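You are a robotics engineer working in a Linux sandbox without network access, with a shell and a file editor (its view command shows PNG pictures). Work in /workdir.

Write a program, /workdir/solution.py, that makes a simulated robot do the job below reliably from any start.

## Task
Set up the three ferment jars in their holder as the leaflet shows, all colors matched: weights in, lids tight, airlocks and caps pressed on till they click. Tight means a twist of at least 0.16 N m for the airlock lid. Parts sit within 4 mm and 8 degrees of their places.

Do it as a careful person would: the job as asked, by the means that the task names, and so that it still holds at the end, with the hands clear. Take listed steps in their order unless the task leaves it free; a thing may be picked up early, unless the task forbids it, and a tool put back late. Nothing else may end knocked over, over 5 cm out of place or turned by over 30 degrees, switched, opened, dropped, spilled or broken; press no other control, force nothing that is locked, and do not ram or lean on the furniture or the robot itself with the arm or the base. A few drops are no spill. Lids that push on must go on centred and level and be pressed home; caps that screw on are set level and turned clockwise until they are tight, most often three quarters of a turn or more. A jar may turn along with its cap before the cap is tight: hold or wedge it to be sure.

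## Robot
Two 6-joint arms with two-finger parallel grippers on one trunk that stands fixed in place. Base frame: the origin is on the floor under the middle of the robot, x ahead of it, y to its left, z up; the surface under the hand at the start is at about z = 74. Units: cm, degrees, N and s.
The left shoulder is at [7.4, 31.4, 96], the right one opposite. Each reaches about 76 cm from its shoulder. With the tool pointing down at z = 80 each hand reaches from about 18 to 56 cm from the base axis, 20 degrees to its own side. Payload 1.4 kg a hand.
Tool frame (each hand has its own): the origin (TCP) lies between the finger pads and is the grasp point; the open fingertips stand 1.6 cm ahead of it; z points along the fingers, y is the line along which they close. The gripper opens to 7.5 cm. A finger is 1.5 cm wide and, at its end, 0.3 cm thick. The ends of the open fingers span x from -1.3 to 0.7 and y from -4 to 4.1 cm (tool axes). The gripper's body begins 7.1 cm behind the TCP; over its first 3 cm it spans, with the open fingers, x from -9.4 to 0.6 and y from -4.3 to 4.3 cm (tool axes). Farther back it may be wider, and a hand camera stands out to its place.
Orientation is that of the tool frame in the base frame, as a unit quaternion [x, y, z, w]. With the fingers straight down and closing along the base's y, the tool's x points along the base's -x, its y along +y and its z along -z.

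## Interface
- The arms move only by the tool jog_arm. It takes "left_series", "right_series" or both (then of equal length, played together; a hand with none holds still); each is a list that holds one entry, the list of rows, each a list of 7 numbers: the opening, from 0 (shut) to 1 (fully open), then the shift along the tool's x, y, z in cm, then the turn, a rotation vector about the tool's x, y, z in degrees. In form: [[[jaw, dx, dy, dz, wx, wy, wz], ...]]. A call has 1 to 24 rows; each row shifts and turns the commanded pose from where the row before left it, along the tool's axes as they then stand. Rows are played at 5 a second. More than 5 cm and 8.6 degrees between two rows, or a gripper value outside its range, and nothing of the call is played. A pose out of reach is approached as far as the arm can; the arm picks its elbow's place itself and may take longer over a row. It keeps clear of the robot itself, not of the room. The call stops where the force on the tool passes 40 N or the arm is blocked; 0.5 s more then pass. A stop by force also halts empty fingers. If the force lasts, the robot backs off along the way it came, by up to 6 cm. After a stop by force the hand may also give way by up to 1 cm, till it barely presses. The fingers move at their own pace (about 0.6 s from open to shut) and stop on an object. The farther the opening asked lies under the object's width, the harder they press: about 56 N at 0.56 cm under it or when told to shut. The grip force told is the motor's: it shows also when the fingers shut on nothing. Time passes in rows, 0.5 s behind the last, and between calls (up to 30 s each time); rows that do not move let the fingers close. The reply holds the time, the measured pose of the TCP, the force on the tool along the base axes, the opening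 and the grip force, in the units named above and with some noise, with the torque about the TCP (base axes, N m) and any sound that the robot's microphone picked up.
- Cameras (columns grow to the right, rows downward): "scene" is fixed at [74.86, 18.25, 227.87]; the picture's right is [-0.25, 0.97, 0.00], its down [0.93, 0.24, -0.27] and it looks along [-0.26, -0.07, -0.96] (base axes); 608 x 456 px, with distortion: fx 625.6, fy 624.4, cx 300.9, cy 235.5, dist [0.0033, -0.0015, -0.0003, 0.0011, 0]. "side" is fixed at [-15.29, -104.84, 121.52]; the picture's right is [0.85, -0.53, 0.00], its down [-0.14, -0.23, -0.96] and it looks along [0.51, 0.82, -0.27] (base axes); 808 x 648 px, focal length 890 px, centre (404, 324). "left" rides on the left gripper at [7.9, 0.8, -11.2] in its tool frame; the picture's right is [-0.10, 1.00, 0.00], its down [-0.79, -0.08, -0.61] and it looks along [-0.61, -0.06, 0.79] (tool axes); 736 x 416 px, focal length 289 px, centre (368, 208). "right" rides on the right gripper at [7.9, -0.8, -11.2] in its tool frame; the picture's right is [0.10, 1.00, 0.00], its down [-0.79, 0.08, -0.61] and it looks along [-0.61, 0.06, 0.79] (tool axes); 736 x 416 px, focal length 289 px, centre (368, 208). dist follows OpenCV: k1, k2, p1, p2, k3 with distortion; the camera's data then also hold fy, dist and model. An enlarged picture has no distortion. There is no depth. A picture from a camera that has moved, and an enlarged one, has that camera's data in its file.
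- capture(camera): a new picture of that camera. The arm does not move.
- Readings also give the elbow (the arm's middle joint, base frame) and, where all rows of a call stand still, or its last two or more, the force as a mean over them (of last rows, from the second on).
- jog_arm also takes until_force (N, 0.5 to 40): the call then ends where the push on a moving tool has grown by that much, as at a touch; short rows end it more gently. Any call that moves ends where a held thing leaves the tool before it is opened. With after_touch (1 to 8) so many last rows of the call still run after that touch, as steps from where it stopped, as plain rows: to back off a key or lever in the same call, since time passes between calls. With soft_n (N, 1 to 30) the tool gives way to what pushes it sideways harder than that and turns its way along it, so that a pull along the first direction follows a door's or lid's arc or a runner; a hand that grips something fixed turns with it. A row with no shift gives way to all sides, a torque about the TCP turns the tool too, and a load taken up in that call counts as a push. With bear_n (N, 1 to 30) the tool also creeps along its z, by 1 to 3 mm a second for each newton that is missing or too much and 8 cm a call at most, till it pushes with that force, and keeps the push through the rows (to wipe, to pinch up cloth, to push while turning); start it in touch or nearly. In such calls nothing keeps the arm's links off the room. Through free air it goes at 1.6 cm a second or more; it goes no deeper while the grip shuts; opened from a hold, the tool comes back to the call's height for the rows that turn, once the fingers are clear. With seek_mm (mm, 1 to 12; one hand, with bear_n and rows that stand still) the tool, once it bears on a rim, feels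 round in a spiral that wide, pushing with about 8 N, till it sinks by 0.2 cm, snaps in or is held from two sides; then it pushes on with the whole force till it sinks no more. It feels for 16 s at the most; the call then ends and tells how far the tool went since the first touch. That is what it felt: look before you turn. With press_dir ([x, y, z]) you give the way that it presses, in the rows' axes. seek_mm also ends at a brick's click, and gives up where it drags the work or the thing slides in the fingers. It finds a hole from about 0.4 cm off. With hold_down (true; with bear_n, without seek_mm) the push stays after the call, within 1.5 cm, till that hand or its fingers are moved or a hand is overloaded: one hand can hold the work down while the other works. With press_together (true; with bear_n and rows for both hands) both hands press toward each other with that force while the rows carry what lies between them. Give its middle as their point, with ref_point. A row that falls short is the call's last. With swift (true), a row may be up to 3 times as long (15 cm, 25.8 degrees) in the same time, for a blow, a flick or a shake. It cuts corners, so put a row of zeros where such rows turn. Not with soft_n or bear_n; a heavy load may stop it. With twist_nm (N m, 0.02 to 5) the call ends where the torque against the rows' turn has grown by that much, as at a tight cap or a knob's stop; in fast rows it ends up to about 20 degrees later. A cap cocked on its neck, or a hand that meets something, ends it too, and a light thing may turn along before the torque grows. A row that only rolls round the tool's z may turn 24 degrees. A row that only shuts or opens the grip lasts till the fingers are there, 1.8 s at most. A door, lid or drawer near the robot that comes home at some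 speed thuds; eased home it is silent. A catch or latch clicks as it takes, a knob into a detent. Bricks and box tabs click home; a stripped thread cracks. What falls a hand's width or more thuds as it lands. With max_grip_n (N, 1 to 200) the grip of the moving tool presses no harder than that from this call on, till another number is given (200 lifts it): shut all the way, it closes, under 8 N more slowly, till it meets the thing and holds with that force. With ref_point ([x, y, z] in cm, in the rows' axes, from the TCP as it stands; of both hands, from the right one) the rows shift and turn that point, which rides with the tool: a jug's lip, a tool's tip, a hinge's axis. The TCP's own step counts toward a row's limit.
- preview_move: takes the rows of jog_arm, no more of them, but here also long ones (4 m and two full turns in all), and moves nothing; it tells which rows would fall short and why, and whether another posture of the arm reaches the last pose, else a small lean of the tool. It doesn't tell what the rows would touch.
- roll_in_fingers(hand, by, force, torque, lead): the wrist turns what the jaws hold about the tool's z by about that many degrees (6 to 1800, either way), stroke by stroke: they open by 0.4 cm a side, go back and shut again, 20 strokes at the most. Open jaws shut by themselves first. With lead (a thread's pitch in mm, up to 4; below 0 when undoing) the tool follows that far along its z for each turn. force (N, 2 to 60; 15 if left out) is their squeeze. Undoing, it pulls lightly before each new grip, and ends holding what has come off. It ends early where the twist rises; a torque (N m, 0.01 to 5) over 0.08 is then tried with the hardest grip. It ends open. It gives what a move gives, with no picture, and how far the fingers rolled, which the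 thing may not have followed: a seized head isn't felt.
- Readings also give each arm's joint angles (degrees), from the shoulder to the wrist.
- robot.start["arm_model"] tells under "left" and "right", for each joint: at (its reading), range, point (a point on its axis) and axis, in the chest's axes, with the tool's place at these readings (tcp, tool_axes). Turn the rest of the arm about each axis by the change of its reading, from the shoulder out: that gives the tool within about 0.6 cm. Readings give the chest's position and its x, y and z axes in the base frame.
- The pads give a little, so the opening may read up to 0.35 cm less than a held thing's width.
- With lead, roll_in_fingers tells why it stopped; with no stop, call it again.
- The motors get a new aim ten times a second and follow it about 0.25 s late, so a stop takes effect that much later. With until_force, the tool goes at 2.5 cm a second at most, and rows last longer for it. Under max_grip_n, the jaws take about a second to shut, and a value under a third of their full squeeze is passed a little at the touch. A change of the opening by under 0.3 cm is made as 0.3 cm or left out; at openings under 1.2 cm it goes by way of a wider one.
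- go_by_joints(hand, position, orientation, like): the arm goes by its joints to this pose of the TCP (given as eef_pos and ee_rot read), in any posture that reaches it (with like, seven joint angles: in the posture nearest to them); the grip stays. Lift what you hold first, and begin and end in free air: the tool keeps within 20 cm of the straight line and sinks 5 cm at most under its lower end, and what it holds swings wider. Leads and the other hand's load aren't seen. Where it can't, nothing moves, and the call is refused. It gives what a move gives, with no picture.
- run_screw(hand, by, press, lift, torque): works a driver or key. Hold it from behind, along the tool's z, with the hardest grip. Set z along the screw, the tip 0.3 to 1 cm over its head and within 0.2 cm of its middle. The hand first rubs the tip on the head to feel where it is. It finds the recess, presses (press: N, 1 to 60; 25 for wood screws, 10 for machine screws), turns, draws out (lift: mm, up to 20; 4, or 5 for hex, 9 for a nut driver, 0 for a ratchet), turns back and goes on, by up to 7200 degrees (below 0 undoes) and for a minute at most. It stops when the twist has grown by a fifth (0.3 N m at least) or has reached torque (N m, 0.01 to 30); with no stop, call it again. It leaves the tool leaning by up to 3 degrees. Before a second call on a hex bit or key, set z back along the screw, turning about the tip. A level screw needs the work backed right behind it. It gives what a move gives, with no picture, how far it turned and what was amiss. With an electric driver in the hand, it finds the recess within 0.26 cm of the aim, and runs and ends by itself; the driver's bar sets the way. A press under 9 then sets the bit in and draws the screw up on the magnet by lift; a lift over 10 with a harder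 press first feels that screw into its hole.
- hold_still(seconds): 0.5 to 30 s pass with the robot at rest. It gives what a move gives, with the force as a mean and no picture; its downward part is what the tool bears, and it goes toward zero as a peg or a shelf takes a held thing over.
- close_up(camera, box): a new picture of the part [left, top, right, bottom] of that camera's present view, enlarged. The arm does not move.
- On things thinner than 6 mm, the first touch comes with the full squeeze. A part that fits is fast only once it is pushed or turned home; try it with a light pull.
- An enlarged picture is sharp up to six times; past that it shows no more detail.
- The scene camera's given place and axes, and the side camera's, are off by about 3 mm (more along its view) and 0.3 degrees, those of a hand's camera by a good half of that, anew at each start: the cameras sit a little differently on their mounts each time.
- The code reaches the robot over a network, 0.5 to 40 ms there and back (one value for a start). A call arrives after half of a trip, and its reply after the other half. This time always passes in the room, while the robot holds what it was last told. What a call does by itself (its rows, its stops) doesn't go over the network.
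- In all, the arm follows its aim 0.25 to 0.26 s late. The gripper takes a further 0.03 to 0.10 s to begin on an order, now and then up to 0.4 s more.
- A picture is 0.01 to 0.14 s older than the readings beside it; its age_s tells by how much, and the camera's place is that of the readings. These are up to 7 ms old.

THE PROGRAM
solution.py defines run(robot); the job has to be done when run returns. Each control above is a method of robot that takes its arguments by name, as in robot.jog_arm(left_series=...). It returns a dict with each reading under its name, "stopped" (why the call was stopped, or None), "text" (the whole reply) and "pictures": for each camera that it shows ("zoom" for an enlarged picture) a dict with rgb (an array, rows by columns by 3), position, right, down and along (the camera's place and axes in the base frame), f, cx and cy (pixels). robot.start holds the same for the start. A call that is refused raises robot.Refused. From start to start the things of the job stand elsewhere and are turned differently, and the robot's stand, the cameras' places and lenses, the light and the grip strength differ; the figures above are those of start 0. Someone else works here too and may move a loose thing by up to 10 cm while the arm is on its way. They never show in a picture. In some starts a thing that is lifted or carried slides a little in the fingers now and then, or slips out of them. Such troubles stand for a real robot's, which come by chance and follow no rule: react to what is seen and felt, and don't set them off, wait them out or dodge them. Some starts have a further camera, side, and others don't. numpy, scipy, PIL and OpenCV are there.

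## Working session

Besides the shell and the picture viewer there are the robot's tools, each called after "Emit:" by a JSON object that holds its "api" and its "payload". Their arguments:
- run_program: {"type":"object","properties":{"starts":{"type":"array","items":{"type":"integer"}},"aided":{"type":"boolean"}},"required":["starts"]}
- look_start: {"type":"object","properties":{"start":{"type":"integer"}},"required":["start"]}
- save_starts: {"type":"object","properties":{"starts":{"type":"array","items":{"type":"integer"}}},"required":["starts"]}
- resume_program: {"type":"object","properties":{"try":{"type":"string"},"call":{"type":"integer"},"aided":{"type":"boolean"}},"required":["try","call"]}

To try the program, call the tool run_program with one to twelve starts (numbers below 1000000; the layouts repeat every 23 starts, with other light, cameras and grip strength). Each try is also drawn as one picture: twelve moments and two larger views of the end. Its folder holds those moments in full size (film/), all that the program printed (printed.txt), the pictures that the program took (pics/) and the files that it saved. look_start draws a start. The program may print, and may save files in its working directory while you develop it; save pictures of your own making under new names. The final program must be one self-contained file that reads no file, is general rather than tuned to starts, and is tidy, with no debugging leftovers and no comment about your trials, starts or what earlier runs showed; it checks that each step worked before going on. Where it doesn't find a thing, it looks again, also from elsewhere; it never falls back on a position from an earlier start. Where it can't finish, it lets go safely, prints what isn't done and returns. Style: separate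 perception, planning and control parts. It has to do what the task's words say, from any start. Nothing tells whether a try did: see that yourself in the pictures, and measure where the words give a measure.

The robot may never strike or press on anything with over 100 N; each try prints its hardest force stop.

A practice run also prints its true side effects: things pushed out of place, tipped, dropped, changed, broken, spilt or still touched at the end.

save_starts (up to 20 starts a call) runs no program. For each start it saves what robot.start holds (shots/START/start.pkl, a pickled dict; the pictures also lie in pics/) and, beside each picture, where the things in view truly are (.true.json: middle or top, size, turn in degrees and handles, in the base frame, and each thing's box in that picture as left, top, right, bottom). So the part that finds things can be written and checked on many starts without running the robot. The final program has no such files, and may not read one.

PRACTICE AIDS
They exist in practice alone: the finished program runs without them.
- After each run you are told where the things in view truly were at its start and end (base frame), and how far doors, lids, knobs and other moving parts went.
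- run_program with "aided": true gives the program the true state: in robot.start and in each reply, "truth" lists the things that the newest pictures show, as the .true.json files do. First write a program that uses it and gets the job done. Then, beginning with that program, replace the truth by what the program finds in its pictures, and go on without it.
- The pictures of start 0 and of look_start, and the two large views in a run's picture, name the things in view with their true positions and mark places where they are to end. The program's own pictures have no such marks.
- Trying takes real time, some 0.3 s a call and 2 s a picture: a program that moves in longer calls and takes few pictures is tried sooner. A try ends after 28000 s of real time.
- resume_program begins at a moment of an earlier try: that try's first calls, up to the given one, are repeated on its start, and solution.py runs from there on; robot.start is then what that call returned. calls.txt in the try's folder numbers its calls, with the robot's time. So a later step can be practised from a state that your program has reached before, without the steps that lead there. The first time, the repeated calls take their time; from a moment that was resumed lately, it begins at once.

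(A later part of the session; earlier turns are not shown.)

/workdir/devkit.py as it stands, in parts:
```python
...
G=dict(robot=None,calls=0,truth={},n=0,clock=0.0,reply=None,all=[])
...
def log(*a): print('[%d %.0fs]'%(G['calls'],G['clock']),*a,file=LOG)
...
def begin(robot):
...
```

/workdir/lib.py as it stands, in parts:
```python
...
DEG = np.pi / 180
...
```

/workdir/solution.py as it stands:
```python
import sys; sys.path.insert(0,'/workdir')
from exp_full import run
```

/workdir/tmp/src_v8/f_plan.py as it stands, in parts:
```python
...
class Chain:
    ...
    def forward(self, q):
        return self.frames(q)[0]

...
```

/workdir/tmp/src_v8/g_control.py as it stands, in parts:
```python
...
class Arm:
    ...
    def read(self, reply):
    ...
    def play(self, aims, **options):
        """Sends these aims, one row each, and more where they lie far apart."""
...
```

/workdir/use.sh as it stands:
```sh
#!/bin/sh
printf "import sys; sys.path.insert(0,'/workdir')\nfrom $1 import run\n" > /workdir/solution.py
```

```bash
cd /workdir && cat > exp_sync.py <<'EOF'
from devkit import *
def run(robot):
    job,_=begin(robot); L,R=job.arms
    def res(tag): print(tag,'t',G['clock'],'L',(L.aim-L.motors)/DEG,'R',(R.aim-R.motors)/DEG)
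    def both(): L.read(G['reply']); R.read(G['reply'])
    d=np.radians([-2,2,-2,2,2,2])
    for k in range(2):
        R.play([R.aim+d]*2); both(); res('plain +')
    for k in range(2):
        R.play([R.aim-d]*2); both(); res('plain -')
    for k in range(4):
        R.play([R.aim+d]*2); both(); res('moved')
        try: L.play([L.aim+np.radians([0,0,0,0,0,6*i*(-1)**k]) for i in range(1,8)],twist_nm=0.02)
        except Stopped as s: print('stop',s)
        both(); res('after left')
    R.play([R.aim+d]*2); both(); res('moved')
    for arm in (L,R):
        T=arm.chain.forward(arm.aim); q=np.array(G['reply'][arm.name+'_joint angles'])
        r=job.eyes.robot.go_by_joints(hand=arm.name,position=T[:3,3].tolist(),orientation=Rotation.from_matrix(T[:3,:3]).as_quat().tolist(),like=q.tolist())
        print(r['text'][:600]); both(); res('synced')
    for s in (1,-1,-1,1):
        R.play([R.aim+s*d]*2); L.play([L.aim+s*d]*2); both(); res('plain %d'%s)
    r=robot.preview_move(right_series=[[[1,0,0,0,0,0,0]]]); print(r['text'])
EOF
./use.sh exp_sync
```

```text
(no output)
```

Emit:
{"api": "run_program", "payload": {"starts": [0,1]}}

```text
start 0: the program ran to its end; ended at 31 s after 24 calls; force stops 0; side effects: none; picture: runs/028_start0/film.png
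truly, at the start (base frame, cm): jar holder middle [42.8, 14.9, 74.9], turned 30.0 degrees; cabbage ferment jar middle [56.2, 45.2, 80.2], turned -157.0 degrees; pickling weight middle [46.1, 58.4, 76.0], turned -155.0 degrees; beet ferment jar middle [54.5, 35.5, 80.2], turned -90.0 degrees; pickling weight middle [41.3, 48.4, 76.2], turned 179.0 degrees; carrot ferment jar middle [54.5, 53.5, 80.2], turned -90.0 degrees; pickling weight middle [47.0, 35.2, 76.2], turned 109.0 degrees; airlock lid middle [49.0, -25.5, 76.1], turned 90.0 degrees; airlock middle [67.2, -11.1, 75.6], turned 177.0 degrees; airlock cap middle [39.0, -13.8, 75.5], turned 175.0 degrees; airlock lid middle [48.2, -5.2, 76.1], turned 9.0 degrees; airlock middle [41.3, -21.5, 76.4], turned 164.0 degrees; airlock cap middle [42.5, -27.5, 75.5], turned -3.0 degrees; airlock lid middle [49.0, -16.5, 76.1], turned 90.0 degrees; airlock middle [57.0, -25.5, 78.7], turned 90.0 degrees; airlock cap middle [39.3, -5.4, 75.5], turned 1.0 degrees
truly, at the end (base frame, cm): jar holder middle [42.8, 14.9, 74.9], turned 30.0 degrees; cabbage ferment jar middle [56.2, 45.2, 80.2], turned -157.0 degrees; pickling weight middle [46.1, 58.4, 76.0], turned -155.0 degrees; beet ferment jar middle [54.5, 35.5, 80.2], turned -90.0 degrees; pickling weight middle [41.3, 48.4, 76.2], turned 179.0 degrees; carrot ferment jar middle [54.5, 53.5, 80.2], turned -90.0 degrees; pickling weight middle [47.0, 35.2, 76.2], turned 109.0 degrees; airlock lid middle [49.0, -25.5, 76.1], turned 90.0 degrees; airlock middle [67.2, -11.1, 75.6], turned 177.0 degrees; airlock cap middle [39.0, -13.8, 75.5], turned 175.0 degrees; airlock lid middle [48.2, -5.2, 76.1], turned 9.0 degrees; airlock middle [41.3, -21.5, 76.4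], turned 164.0 degrees; airlock cap middle [42.5, -27.5, 75.5], turned -3.0 degrees; airlock lid middle [49.0, -16.5, 76.1], turned 90.0 degrees; airlock middle [57.0, -25.5, 78.7], turned 90.0 degrees; airlock cap middle [39.3, -5.4, 75.5], turned 1.0 degrees
 R [-0.26  0.64 -0.84  0.36  0.01  0.12]
moved t 9.0 L [-0.04 -0.05  0.12 -0.14  0.03  0.32] R [ 0.12  0.4  -0.16  0.02  0.17  0.72]
after left t 12.2 L [ 0.06  0.04  0.1   0.05 -0.01 -0.35] R [ 0.1   0.39 -0.14  0.03  0.18  0.71]
moved t 13.2 L [ 0.01  0.03  0.1   0.06  0.01 -0.38] R [ 0.02  0.33 -0.32  0.29  0.11  0.57]
after left t 16.4 L [-0.1   0.04  0.05  0.05  0.06  0.35] R [ 0.04  0.29 -0.24  0.23  0.1   0.58]
moved t 17.3 L [-0.1   0.04  0.04  0.05  0.06  0.41] R [-0.3   0.73 -1.13  0.79  0.19  0.28]
after left t 20.5 L [-0.04  0.01 -0.37  0.07  0.02 -0.24] R [-0.25  0.7  -1.08  0.78  0.18  0.26]
moved t 21.4 L [-0.02  0.02 -0.36  0.09  0.03 -0.28] R [-0.41  0.49 -0.77  0.6   0.13  0.18]
clock: 22.2
left_eef_pos: [28.41, 56.5, 96.01]
left_ee_rot: [-0.003, 1.0, 0.004, -0.003]
left_ft_force: [-1.5, -0.9, -0.6]
left_ft_torque: [-0.02, -0.01, 0.0]
left_width: 7.51
left_grip_force: 0.0
left_joint angles: [-44.5, 23.3, 0.0, 81.1, 75.5, 90.6, -44.0]
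left_elbow: [14.91, 38.68, 120.3]
right_eef_pos: [25.13, -47.91, 96.47]
right_ee_rot: [0.161, 0.979, -0.047, -0.113]
right_ft_force: [-1.4, 1.6, -0.9]
right_ft_torque: [0.01, -0.05, 0.0]
right_width: 7.51
right_grip_force: 0.0
right_joint angles: [-34.1, 15.2, 0.0, 94.2, 80.2, 100.4, -14.6]
right_elbow: [13.41, -35.01, 121.51]
chest posit
synced t 22.2 L [-0.02 -0.02 -0.34  0.05  0.04 -0.24] R [-0.41  0.5  -0.77  0.59  0.13  0.18]
clock: 22.9
left_eef_pos: [28.42, 56.5, 96.02]
left_ee_rot: [-0.003, 1.0, 0.004, -0.003]
left_ft_force: [-1.5, -1.9, -1.4]
left_ft_torque: [-0.01, 0.0, 0.0]
left_width: 7.51
left_grip_force: 0.0
left_joint angles: [-44.5, 23.3, 0.0, 81.1, 75.5, 90.6, -44.0]
left_elbow: [14.91, 38.68, 120.3]
right_eef_pos: [25.17, -47.95, 96.57]
right_ee_rot: [0.161, 0.979, -0.049, -0.112]
right_ft_force: [-2.4, 2.2, -0.7]
right_ft_torque: [-0.01, -0.01, 0.01]
right_width: 7.51
right_grip_force: 0.0
right_joint angles: [-34.1, 15.2, 0.0, 94.0, 80.3, 100.4, -14.6]
right_elbow: [13.41, -35.01, 121.51]
chest posit
synced t 22.9 L [-0.03 -0.01 -0.32  0.05  0.04 -0.24] R [-0.42  0.54 -0.55  0.5   0.06  0.18]
plain 1 t 24.9 L [-0.17  0.62 -0.39  0.05  0.52  0.37] R [-0.26  0.42 -0.36 -0.01  0.41  0.15]
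plain -1 t 26.8 L [ 0.24 -0.78  0.01 -0.02 -0.18 -0.06] R [-0.27 -1.06  0.65 -0.53 -0.27 -1.03]
plain -1 t 28.7 L [ 0.38 -1.16  1.33 -0.72 -0.18  0.01] R [ 0.08 -0.92  0.62 -0.4  -0.1  -0.51]
plain 1 t 30.6 L [-0.17  0.24  0.51 -0.45  0.41  0.55] R [-0.75  0.51 -0.33  0.08  0.1  -0.14]
every row is in reach

start 1: the program ran to its end; ended at 30 s after 24 calls; force stops 0; side effects: none; picture: runs/028_start1/film.png
truly, at the start (base frame, cm): jar holder middle [46.8, 15.6, 74.9], turned -35.0 degrees; cabbage ferment jar middle [59.3, 49.0, 80.2], turned -7.0 degrees; pickling weight middle [46.1, 55.8, 76.2], turned 81.0 degrees; beet ferment jar middle [60.9, 38.4, 80.2], turned -27.0 degrees; pickling weight middle [45.2, 45.9, 76.2], turned -1.0 degrees; carrot ferment jar middle [56.7, 59.2, 80.0], turned -34.0 degrees; pickling weight middle [51.9, 38.2, 76.2], turned 90.0 degrees; airlock lid middle [53.5, -27.9, 76.1], turned 156.0 degrees; airlock middle [63.5, -3.9, 76.4], turned 97.0 degrees; airlock cap middle [46.0, -16.5, 75.5], turned 90.0 degrees; airlock lid middle [53.9, -6.2, 76.1], turned 135.0 degrees; airlock middle [62.0, -16.5, 78.7], turned 90.0 degrees; airlock cap middle [46.0, -25.5, 75.5], turned 90.0 degrees; airlock lid middle [54.0, -16.5, 76.1], turned 90.0 degrees; airlock middle [61.2, -21.6, 76.4], turned 87.0 degrees; airlock cap middle [46.0, -7.5, 75.5], turned 90.0 degrees
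truly, at the end (base frame, cm): jar holder middle [46.8, 15.6, 74.9], turned -35.0 degrees; cabbage ferment jar middle [59.3, 49.0, 80.2], turned -7.0 degrees; pickling weight middle [46.1, 55.8, 76.2], turned 81.0 degrees; beet ferment jar middle [60.9, 38.4, 80.2], turned -27.0 degrees; pickling weight middle [45.2, 45.9, 76.2], turned -1.0 degrees; carrot ferment jar middle [56.7, 59.2, 80.0], turned -34.0 degrees; pickling weight middle [51.9, 38.2, 76.2], turned 90.0 degrees; airlock lid middle [53.5, -27.9, 76.1], turned 156.0 degrees; airlock middle [63.5, -3.9, 76.4], turned 97.0 degrees; airlock cap middle [46.0, -16.5, 75.5], turned 90.0 degrees; airlock lid middle [53.9, -6.2, 76.1], turned 135.0 degrees; airlock middle [62.0, -16.5, 78.7], turned 90.0 degrees; airlock cap middle [46.0, -25.5, 75.5], turned 90.0 degrees; airlock lid middle [54.0, -16.5, 76.1], turned 90.0 degrees; airlock middle [61.2, -21.6, 76.4], turned 87.0 degrees; airlock cap middle [46.0, -7.5, 75.5], turned 90.0 degrees
 R [-0.02  0.3  -0.64  0.42  0.36  0.61]
moved t 8.8 L [-0.03 -0.05  0.04 -0.12  0.06  0.28] R [-0.14  0.3  -0.44  0.34  0.31  0.6 ]
after left t 11.9 L [ 0.03 -0.04  0.06 -0.19 -0.02 -0.36] R [-0.14  0.27 -0.39  0.32  0.31  0.6 ]
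moved t 12.8 L [ 0.04 -0.02  0.06 -0.18  0.01 -0.36] R [-0.2   0.34 -0.72  0.67  0.21  0.31]
after left t 16.0 L [-0.02 -0.03  0.07 -0.19  0.03  0.25] R [-0.19  0.35 -0.71  0.67  0.21  0.32]
moved t 16.9 L [-0.02 -0.04  0.08 -0.18  0.04  0.24] R [-0.19  0.52 -0.65  0.64  0.39  0.19]
after left t 20.0 L [ 0.04 -0.06  0.07 -0.17 -0.01 -0.19] R [-0.12  0.46 -0.59  0.6   0.4   0.21]
moved t 21.0 L [ 0.05 -0.04  0.06 -0.16  0.02 -0.19] R [-0.19  0.63 -0.81  0.59  0.27  0.4 ]
clock: 21.7
left_eef_pos: [23.33, 49.82, 95.98]
left_ee_rot: [-0.002, 1.0, 0.004, -0.003]
left_ft_force: [0.2, -1.0, 0.2]
left_ft_torque: [0.01, 0.02, 0.03]
left_width: 7.5
left_grip_force: 0.1
left_joint angles: [-42.0, 5.0, 0.0, 104.0, 71.0, 90.7, -41.8]
left_elbow: [9.19, 32.92, 122.29]
right_eef_pos: [25.04, -48.19, 96.55]
right_ee_rot: [0.161, 0.979, -0.041, -0.115]
right_ft_force: [-2.2, 2.4, -0.9]
right_ft_torque: [-0.01, -0.03, 0.06]
right_width: 7.5
right_grip_force: 0.1
right_joint angles: [-34.9, 15.7, 0.0, 93.4, 80.8, 99.9, -15.4]
right_elbow: [13.52, -35.2, 121.4]
chest position: 
synced t 21.7 L [ 0.05 -0.04  0.06 -0.16  0.02 -0.19] R [-0.19  0.63 -0.81  0.59  0.27  0.4 ]
clock: 22.4
left_eef_pos: [23.33, 49.82, 95.98]
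left_ee_rot: [-0.002, 1.0, 0.004, -0.003]
left_ft_force: [0.0, -0.1, -0.4]
left_ft_torque: [0.0, -0.04, 0.04]
left_width: 7.5
left_grip_force: 0.0
left_joint angles: [-42.0, 5.0, 0.0, 104.0, 71.0, 90.7, -41.8]
left_elbow: [9.19, 32.92, 122.29]
right_eef_pos: [25.04, -48.19, 96.56]
right_ee_rot: [0.161, 0.979, -0.041, -0.115]
right_ft_force: [-1.5, 1.5, -0.9]
right_ft_torque: [0.0, -0.06, -0.01]
right_width: 7.5
right_grip_force: 0.0
right_joint angles: [-34.9, 15.7, 0.0, 93.4, 80.8, 99.9, -15.4]
right_elbow: [13.52, -35.2, 121.4]
chest position: 
synced t 22.4 L [ 0.05 -0.04  0.06 -0.16  0.02 -0.19] R [-0.19  0.64 -0.8   0.59  0.27  0.4 ]
plain 1 t 24.2 L [-0.34  0.43 -0.57  0.28  0.34  0.14] R [-0.06  0.54 -0.8   0.69  0.55  0.49]
plain -1 t 26.1 L [ 0.24 -0.62  0.26  0.03 -0.34 -0.1 ] R [ 0.16 -0.94  0.32 -0.24 -0.22 -0.29]
plain -1 t 27.9 L [ 0.31 -0.72  0.59 -0.3  -0.23 -0.22] R [ 0.28 -0.64  0.19 -0.02 -0.31 -0.26]
plain 1 t 29.8 L [-0.25  0.37 -0.36  0.02  0.26  0.2 ] R [-0.09  0.35 -0.4   0.38  0.2   0.38]
every row is in reach
```

```bash
cd /workdir && cat > exp_sync.py <<'EOF'
from devkit import *
def run(robot):
    job,_=begin(robot); L,R=job.arms
    def res(tag): log(tag,'L',(L.aim-L.motors)/DEG,'R',(R.aim-R.motors)/DEG)
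    def both(): L.read(G['reply']); R.read(G['reply'])
    def sync():
      for arm in (L,R):
        T=arm.chain.forward(arm.aim); q=np.array(G['reply'][arm.name+'_joint angles'])
        r=job.eyes.robot.go_by_joints(hand=arm.name,position=T[:3,3].tolist(),orientation=Rotation.from_matrix(T[:3,:3]).as_quat().tolist(),like=q.tolist())
        both(); res('synced')
    d=np.radians([-2,2,-2,2,2,2])
    for k in range(6):
        R.play([R.aim+d]*2); both(); res('moved')
        try: L.play([L.aim+np.radians([3*i,1.5*i,0,0,0,0])*(-1)**k for i in range(1,6)],until_force=0.5)
        except Stopped as s: log('stop',s)
        both(); res('after left')
    R.play([R.aim+d]*2); both(); res('moved')
    sync()
    R.play([R.aim+d]*2); both(); res('moved')
EOF
```

```text
(no output)
```

Emit:
{"api": "run_program", "payload": {"starts": [0], "aided": true}}

```text
start 0: the program ran to its end; ended at 15 s after 16 calls; force stops 0; side effects: none; picture: runs/029_start0/film.png
truly, at the start (base frame, cm): jar holder middle [42.8, 14.9, 74.9], turned 30.0 degrees; cabbage ferment jar middle [56.2, 45.2, 80.2], turned -157.0 degrees; pickling weight middle [46.1, 58.4, 76.0], turned -155.0 degrees; beet ferment jar middle [54.5, 35.5, 80.2], turned -90.0 degrees; pickling weight middle [41.3, 48.4, 76.2], turned 179.0 degrees; carrot ferment jar middle [54.5, 53.5, 80.2], turned -90.0 degrees; pickling weight middle [47.0, 35.2, 76.2], turned 109.0 degrees; airlock lid middle [49.0, -25.5, 76.1], turned 90.0 degrees; airlock middle [67.2, -11.1, 75.6], turned 177.0 degrees; airlock cap middle [39.0, -13.8, 75.5], turned 175.0 degrees; airlock lid middle [48.2, -5.2, 76.1], turned 9.0 degrees; airlock middle [41.3, -21.5, 76.4], turned 164.0 degrees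; airlock cap middle [42.5, -27.5, 75.5], turned -3.0 degrees; airlock lid middle [49.0, -16.5, 76.1], turned 90.0 degrees; airlock middle [57.0, -25.5, 78.7], turned 90.0 degrees; airlock cap middle [39.3, -5.4, 75.5], turned 1.0 degrees
truly, at the end (base frame, cm): jar holder middle [42.8, 14.9, 74.9], turned 30.0 degrees; cabbage ferment jar middle [56.2, 45.2, 80.2], turned -157.0 degrees; pickling weight middle [46.1, 58.4, 76.0], turned -155.0 degrees; beet ferment jar middle [54.5, 35.5, 80.2], turned -90.0 degrees; pickling weight middle [41.3, 48.4, 76.2], turned 179.0 degrees; carrot ferment jar middle [54.5, 53.5, 80.2], turned -90.0 degrees; pickling weight middle [47.0, 35.2, 76.2], turned 109.0 degrees; airlock lid middle [49.0, -25.5, 76.1], turned 90.0 degrees; airlock middle [67.2, -11.1, 75.6], turned 177.0 degrees; airlock cap middle [39.0, -13.8, 75.5], turned 175.0 degrees; airlock lid middle [48.2, -5.2, 76.1], turned 9.0 degrees; airlock middle [41.3, -21.5, 76.4], turned 164.0 degrees; airlock cap middle [42.5, -27.5, 75.5], turned -3.0 degrees; airlock lid middle [49.0, -16.5, 76.1], turned 90.0 degrees; airlock middle [57.0, -25.5, 78.7], turned 90.0 degrees; airlock cap middle [39.3, -5.4, 75.5], turned 1.0 degrees
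```

```bash
cd /workdir && grep -v ODD runs/029_start0/dev.txt | cut -c1-200
```

```text
[1 1s] moved L [-0.02 -0.01  0.01  0.01  0.01 -0.01] R [-0.25  0.73 -0.82  0.28  0.02  0.18]
[2 2s] stop stopped in row 1 (left hand): the force on the tool changed by as much as was asked; the commanded pose now lies on the row's line, as far along as the tool got
[2 2s] after left L [0. 0. 0. 0. 0. 0.] R [-0.35  0.75 -0.8   0.3   0.03  0.19]
[3 3s] moved L [-0.01 -0.    0.    0.   -0.01 -0.06] R [-0.62  1.34 -1.64  0.76  0.06  0.28]
[4 4s] stop stopped in row 1 (left hand): the force on the tool changed by as much as was asked; the commanded pose now lies on the row's line, as far along as the tool got
[4 4s] after left L [0. 0. 0. 0. 0. 0.] R [-0.65  1.36 -1.64  0.76  0.18  0.32]
[5 5s] moved L [ 0.11 -0.01 -0.01  0.    0.   -0.  ] R [-1.05  1.92 -2.43  1.2   0.28  0.47]
[6 6s] stop stopped in row 1 (left hand): the force on the tool changed by as much as was asked; the commanded pose now lies on the row's line, as far along as the tool got
[6 6s] after left L [0. 0. 0. 0. 0. 0.] R [-1.09  1.91 -2.41  1.21  0.3   0.45]
[7 7s] moved L [-0.01  0.04 -0.01  0.01  0.   -0.  ] R [-1.03  2.09 -2.34  1.2   0.37  1.  ]
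[8 8s] stop stopped in row 1 (left hand): the force on the tool changed by as much as was asked; the commanded pose now lies on the row's line, as far along as the tool got
[8 8s] after left L [0. 0. 0. 0. 0. 0.] R [-1.13  2.1  -2.33  1.19  0.37  1.01]
[9 9s] moved L [ 0.04 -0.    0.    0.    0.01  0.01] R [-1.27  2.58 -2.96  1.72  0.53  1.25]
[10 10s] stop stopped in row 1 (left hand): the force on the tool changed by as much as was asked; the commanded pose now lies on the row's line, as far along as the tool got
[10 10s] after left L [0. 0. 0. 0. 0. 0.] R [-1.34  2.61 -3.01  1.77  0.6   1.28]
[11 10s] moved L [-0.   -0.03  0.03 -0.01 -0.   -0.  ] R [-1.6   3.15 -4.08  2.51  0.81  1.69]
[12 11s] stop stopped in row 1 (left hand): the force on the tool changed by as much as was asked; the commanded pose now lies on the row's line, as far along as the tool got
[12 11s] after left L [0. 0. 0. 0. 0. 0.] R [-1.66  3.18 -4.07  2.52  0.83  1.67]
[13 12s] moved L [0. 0. 0. 0. 0. 0.] R [-1.95  3.7  -4.82  3.21  0.98  1.99]
[14 13s] synced L [-0.02  0.   -0.01 -0.01  0.01 -0.01] R [-1.95  3.7  -4.82  3.21  0.98  1.99]
[15 14s] synced L [-0.01  0.   -0.   -0.    0.01 -0.01] R [-0.22  0.52 -0.66  0.59  0.21  0.35]
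[16 15s] moved L [-0.06  0.   -0.   -0.    0.01  0.02] R [-0.36  0.42 -0.24  0.09  0.42  0.28]
```

```bash
cd /workdir && grep -n "CHECKPOINT\|HOLD\|PRINT\|SETDOWN\|SURVEY" runs/027_start162/dev.txt | sed -n '/airlock/,$p' | cut -c1-150 | head -30; cat showlook.py | head -30; cat runs/0*/dev.txt | grep -o "the [a-z]* [a-z ]* leant on something, up to [0-9]* N" | sort | uniq -c | sort -k10 -n | head -8
```

```text
341:[500 756s] SURVEY missing ['purple airlock']
382:[520 788s] CHECKPOINT orange airlock
383:[520 788s] HOLD orange airlock right h3.1 t120 at [ 56.94 -20.73  76.58]
389:[530 816s] SETDOWN [ 34.   -17.35  75.61]
394:[539 829s] HOLD orange airlock right h5.6 t52 at [ 33.74 -17.62  75.53]
431:[581 877s] CHECKPOINT purple airlock
432:[581 877s] HOLD purple airlock right h5.6 t52 at [ 61.44 -16.51  75.17]
474:[633 944s] CHECKPOINT green airlock
475:[633 944s] HOLD green airlock right h3.1 t-60 at [63.15  7.98 75.35]
485:[653 975s] PRINT green airlock: the fingers stay 1.2 cm from their place on the green airlock
486:[653 975s] HOLD green airlock right h4.4 t-75 at [62.86  8.27 75.19]
497:[672 995s] PRINT green airlock: the fingers closed to 0.0 cm on the green airlock
498:[675 999s] HOLD green airlock right h0.6 t-60 at [63.41  8.42 76.07]
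502:[678 1005s] PRINT green airlock: the green airlock is not where it was
503:[678 1005s] SURVEY missing ['green airlock']
546:[704 1056s] HOLD green airlock right h0.6 t120 at [59.85  9.9  75.65]
553:[715 1087s] SETDOWN [ 34.   -17.35  75.61]
560:[724 1098s] HOLD green airlock right h5.6 t52 at [ 34.36 -17.42  75.56]
603:[770 1146s] CHECKPOINT orange cap
604:[770 1146s] HOLD orange cap left h1.0 t35 at [45.49 -7.4  75.06]
641:[816 1204s] CHECKPOINT purple cap
642:[816 1204s] HOLD purple cap right h1.0 t50 at [ 45.4  -25.26  74.84]
680:[861 1261s] CHECKPOINT green cap
681:[861 1261s] HOLD green cap left h1.0 t45 at [ 45.4  -16.33  74.84]
713:[905 1326s] PRINT All three jars are set up.
import sys; sys.path.insert(0,'/workdir')
from tools import *
from lib import *
np.set_printoptions(precision=2,suppress=True,linewidth=200)
def looks(run):
    import glob
    f=open(glob.glob(f'/workdir/runs/{run}/looks.pkl')[0],'rb'); out={}
    while True:
        try: r=pickle.load(f); out[r['n']]=r
        except (EOFError,pickle.UnpicklingError): return out
def shape_of(k): return SHAPES[k] if isinstance(k,str) else gripper_shape(k)
def view_of(r,k=0):
    r=r['views'][k] if 'views' in r else r
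    v=View(dict(rgb=cv2.imdecode(r['png'],1),f=r['focal'][0],cx=r['centre'][0]+.5,cy=r['centre'][1]+.5),r['camera'],[(shape_of(k),T) for k,T in r['blockers']]); return v
def body_of(r):
    g=Group([]); g.members=[(SHAPES[k],T) for k,T in r['members']]; return g
def overlay(L,ns,raw=False,k=0):
    img=None
    for n,c in zip(ns,((0,255,255),(255,255,0),(255,0,255))):
        r=L[n]; v=view_of(r,min(k,len(r.get('views',[0]))-1)); img=v.rgb.copy() if img is None else img
        if not raw: img=draw(v,[(body_of(r),r['T'])],img,c,spacing=max(0.06,3/v.scale(r['T'][:3,3])))
    cv2.putText(img,'%s %s'%(ns,r['tag']),(4,16),0,.5,(255,255,255),1); return img
if __name__=='__main__':
    L=looks(sys.argv[1]); ims=[overlay(L,[int(x) for x in a.rstrip('rs').split('+')],'r' in a,int('s' in a)) for a in sys.argv[2:]]
    mosaic(ims,2,'/workdir/tmp/a.png')
      4 the left forearm leant on something, up to 4 N
      4 the right forearm leant on something, up to 4 N
      3 the left forearm leant on something, up to 5 N
      5 the right forearm leant on something, up to 5 N
      1 the left forearm leant on something, up to 6 N
      1 the right forearm leant on something, up to 6 N
      2 the left forearm leant on something, up to 7 N
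      5 the right forearm leant on something, up to 7 N
```

```bash
cd /workdir && ./L 027_start162 634 680 | head -32; cat runs/027*/dev.txt | grep -E "look [0-9]+ inspect" | awk '{k=$6; for(i=1;i<=NF;i++) if($i=="len") l=$(i+1); print k, l}' | sort -k1,1 -k2n | awk '{a[$1]=a[$1]" "$2; n[$1]++} END{for(k in a) print k,n[k],substr(a[k],1,120)}'
```

```text
[636 963s] look 299 follow_boards holder x1 score 0.31 len 114 surp 6.0 [-0.04 0.17 0.2] [-0.1 0.4 0.1]
[637 963s] look 300 follow_boards holder x1 score 0.59 len 381 surp 3.5 [-0.02 -0.02 -0.04] [-0. 0.1 0.4]
[638 963s] look 301 inspect airlock x1 score 0.43 len 1 surp 1.3 [-0.27 0.29 -0.13] [0.2 0.5 -0.1]
[644 969s] look 302 inspect airlock x1 score 0.00 len 0 surp 0.0 [0. 0. 0.] [0. 0. 0.]
[644 969s] look 303 inspect airlock x1 score 0.00 len 0 surp 0.0 [0. 0. 0.] [0. 0. 0.]
[648 971s] look 304 inspect airlock x1 score 0.00 len 0 surp 0.0 [0. 0. 0.] [0. 0. 0.]
[648 971s] look 305 inspect airlock x1 score 0.00 len 0 surp 0.0 [0. 0. 0.] [0. 0. 0.]
[652 974s] look 306 inspect airlock x1 score 0.00 len 0 surp 0.0 [0. 0. 0.] [0. 0. 0.]
[652 974s] look 307 inspect airlock x1 score 0.00 len 0 surp 0.0 [0. 0. 0.] [0. 0. 0.]
[653 975s] PRINT green airlock: the fingers stay 1.2 cm from their place on the green airlock
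[653 975s] HOLD green airlock right h4.4 t-75 at [62.86 8.27 75.19]
[655 981s] look 308 follow_boards holder x1 score 0.41 len 125 surp 10.8 [0.24 -0.15 0.27] [0. 0.3 0.2]
[656 981s] look 309 inspect airlock x1 score 0.35 len 7 surp 2.9 [0.37 0.26 0.18] [-1.4 -3.9 1.4]
[656 981s] look 310 inspect airlock x1 score 0.51 len 7 surp 3.1 [0.33 0.23 0.27] [-5. -9.5 0.6]
[663 988s] look 311 inspect airlock x1 score 0.00 len 0 surp 0.0 [0. 0. 0.] [0. 0. 0.]
[663 988s] look 312 inspect airlock x1 score 0.00 len 0 surp 0.0 [0. 0. 0.] [0. 0. 0.]
[667 991s] look 313 inspect airlock x1 score 0.00 len 0 surp 0.0 [0. 0. 0.] [0. 0. 0.]
[667 991s] look 314 inspect airlock x1 score 0.00 len 0 surp 0.0 [0. 0. 0.] [0. 0. 0.]
[671 993s] look 315 inspect airlock x1 score 0.00 len 0 surp 0.0 [0. 0. 0.] [0. 0. 0.]
[671 993s] look 316 inspect airlock x1 score 0.00 len 0 surp 0.0 [0. 0. 0.] [0. 0. 0.]
[671 993s] centre_fingers green airlock shift [0. 0. 0.] miss [0.29 0.16 0.41] turn 1.0 q [29. 73. 53. 5. 70. 81.]
[672 995s] PRINT green airlock: the fingers closed to 0.0 cm on the green airlock
[675 999s] HOLD green airlock right h0.6 t-60 at [63.41 8.42 76.07]
[677 1005s] look 317 follow_boards holder x1 score 0.54 len 93 surp 20.0 [0.2 0.4 0.26] [-0. 0.1 0.5]
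[678 1005s] look 318 inspect airlock x1 score 0.00 len 0 surp 0.0 [-0.36 0.27 -0.26] [1.6 -5.4 14.5]
[678 1005s] look 319 inspect airlock x1 score 0.00 len 0 surp 0.0 [0.3 0.73 -0.19] [5.9 5.6 8.8]
[678 1005s] PRINT green airlock: the green airlock is not where it was
[678 1005s] SURVEY missing ['green airlock']
jar 84  45 46 46 46 47 47 47 48 49 49 50 51 52 54 54 55 56 56 56 56 56 56 56 56 57 57 58 58 59 59 60 60 60 61 61 61 62 63 63 63
cap 89  10 12 12 12 12 12 13 13 13 13 13 13 13 13 13 13 13 13 13 14 14 14 14 14 14 14 14 14 14 14 14 14 14 14 14 14 14 14 14 14
weight 74  19 19 19 19 20 20 20 20 20 20 20 20 20 20 20 20 20 20 20 20 20 20 20 20 21 21 21 21 21 21 21 21 21 21 21 21 21 21 22 22
lid 151  16 18 19 20 20 21 21 21 22 22 22 22 22 22 22 22 22 22 22 23 23 23 23 23 23 23 23 23 23 23 24 24 24 24 24 24 24 24 24 24
airlock 174  0 0 0 0 0 0 0 0 0 0 0 0 0 0 1 7 7 8 8 11 12 13 13 14 16 16 16 16 16 16 16 16 16 16 16 17 17 18 18 18 18 18 19 19 19 19 
```

```bash
cd /workdir && grep -n "^def outline" -A8 src/b_shapes.py; grep -n "room_at\|widest_opening\|self.other(\|\.other(" src/*.py | cut -c1-140; cat ed.py; sed -n 1,200p tmp/fake.py
```

```text
13:def outline(z, half, corner=None, count=48):
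14-    angles = (np.arange(count) + 0.5) * 2 * np.pi / count
15-    return section(z, half, half if corner is None else corner, angles)
16-
17-
18-def rectangle(z, half_x, half_y, corner):
19-    points = outline(z, half_y, corner, 16)
20-    points[:, 0] += np.sign(points[:, 0]) * (half_x - half_y)
21-    return points
src/f_tasks.py:64:def room_at(poses, opening, things):
src/f_tasks.py:81:            room = room_at(poses[some], opening, things)
src/f_tasks.py:101:def widest_opening(T, width, things):
src/f_tasks.py:103:    return max(openings, key=lambda opening: min(room_at(T[None], opening, things)[0], (opening - width) / 2))
src/f_tasks.py:251:        if room_at(poses[i:i + 1], arm.grip.width + 1.2, things)[0] > 0.6:
src/h_skills.py:47:        route = plan_route(arm, self.other(arm), goal, points, self.world.known([arm.held]))
src/h_skills.py:66:        self.park(self.other(arm))
src/h_skills.py:71:        for goal in plan_lookouts(arm, self.other(arm), points, things, eye, elevations):
src/h_skills.py:84:            if self.look_out(self.other(arm), apply(self.world.seat(part), points), self.world.known([part, below]),
src/h_skills.py:86:                self.spotter = self.other(arm)
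src/h_skills.py:107:        arm.opening = widest_opening(goal, grip.width, self.world.known([part]))
src/h_skills.py:124:        arm.opening = widest_opening(goal, grip.width, things)
def sub(path,old,new):
    path='/workdir/src/'+{'a':'a_head','b':'b_shapes','c':'c_vision','d':'d_detect','e':'e_model','p':'f_plan','t':'f_tasks','g':'g_control','h':'h_skills','j':'i_job'}[path]+'.py'
    s=open(path).read(); assert s.count(old)==1,(path,old,s.count(old)); open(path,'w').write(s.replace(old,new))
def between(key,a,b,new):
    path='/workdir/src/'+{'a':'a_head','b':'b_shapes','c':'c_vision','d':'d_detect','e':'e_model','p':'f_plan','t':'f_tasks','g':'g_control','h':'h_skills','j':'i_job'}[key]+'.py'
    s=open(path).read(); i=s.index(a); j=s.index(b,i) if b else len(s); open(path,'w').write(s[:i]+new+s[j:])
"""Dry run on a kinematic stand-in with perfect perception: finds crashes in the control flow."""
import sys,pickle; sys.path.insert(0,'/workdir')
import lib
from lib import *
start=pickle.load(open('/workdir/shots/0/start.pkl','rb'))
class Fake:
    def __init__(s): s.start=start; s.job=None; s.n=0; s.tw=0; s.rows=0; s.calls=0; s.pics=0
    def reply(s,**k):
        r=dict(start); r.update(stopped=None,heard=None); r.update(k)
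        for a in s.job.arms:
            q=a.aim-a.give(UP*a.load)
            q=q-np.clip(q-a.motors,-0.8*a.FRICTION+a.PLAY,0.8*a.FRICTION-a.PLAY)
            if k.get('stopped'): q=a.motors
            T=a.chain.forward(q); j=np.zeros(7); j[a.chain.real]=q/DEG
            r[a.name+'_joint angles']=j; r[a.name+'_eef_pos']=T[:3,3]; r[a.name+'_ee_rot']=Rotation.from_matrix(T[:3,:3]).as_quat()
            w=a.opening
            if w==0:
                f=sys._getframe(2)
                while f and 'grip' not in f.f_locals: f=f.f_back
                w=(f.f_locals['grip'] if f else a.grip).width
            r[a.name+'_width']=w
        return r
    def jog_arm(s,**k):
        s.calls+=1
        for n in('left','right'):
            for row in k.get(n+'_series',[[]])[0]:
                s.rows+=1; assert np.isfinite(row).all() and np.linalg.norm(row[1:4])<5 and np.linalg.norm(row[4:])<8.6,row
        if 'twist_nm' in k:
            s.tw+=1
            if s.tw%8 in(5,6,7,0): return s.reply(stopped='the torque grew')
        return s.reply(heard='snap' if sys._getframe(2).f_code.co_name=='push' else None)
    def capture(s,camera,box=None):
        s.pics+=1; p=dict(start['pictures'][camera])
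        for a in s.job.arms:
            if a.name==camera:
                C=a.chain.forward(a.motors)@a.mount; p.update(position=C[:3,3],right=C[:3,0],down=C[:3,1],along=C[:3,2])
        return dict(pictures={camera:p,'zoom':p})
    close_up=capture
lib.search_pose=lambda views,shape,mean,*a,**k: Fit(mean,np.eye(6),.6,50,0)
lib.colour_lead=lambda *a:1
Eyes.forget_moved=lambda s,x: []
_pr=lib.plan_route
def pr(arm,other,goal,points,things):
    r=_pr(arm,other,goal,points,things)
    if r is None:
        f=sys._getframe(2); print('  NOROUTE',arm.name,f.f_code.co_name,f.f_locals.get('part'),np.round(arm.q/DEG),np.round(arm.joints_for(goal)/DEG))
    return r
_ps=Skills.post_spotter
def ps(self,arm,part):
    _ps(self,arm,part)
    if not self.spotter: print('  NOSPOTTER',part)
Skills.post_spotter=ps
lib.plan_route=pr
_pt=lib.plan_turn
def pt(*a):
    h=_pt(*a); print('  turn',h.arm.name,h.grip.tilt,round(h.arc/DEG),'J3 %.0f'%(h.arm.joints_for(h.T)[2]/DEG),end=';'); return h
lib.plan_turn=pt
import time
for s in sys.argv[1:]:
    t0=time.time()
    R=Fake(); job=R.job=Job(R)
    def mk(shots):
        for t,P in zip(job.world.things,pickle.load(open(f'/workdir/tmp/world{s}.pkl','rb'))):
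            if t.local is None: t.T=P
    job.eyes.make_out=mk
    def lower(arm,goal,f=job.skills.lower): f(arm,goal); arm.line(goal); return 0
    job.skills.lower=lower
    try: job.work()
    except Trouble as t: print('give up',t)
    job.finish(); print(s,R.calls,'calls',R.rows,'rows',R.pics,'pics','sim %.0f s'%(R.calls*.5+R.rows*.2),'cpu %.0f'%(time.time()-t0),flush=True)
```

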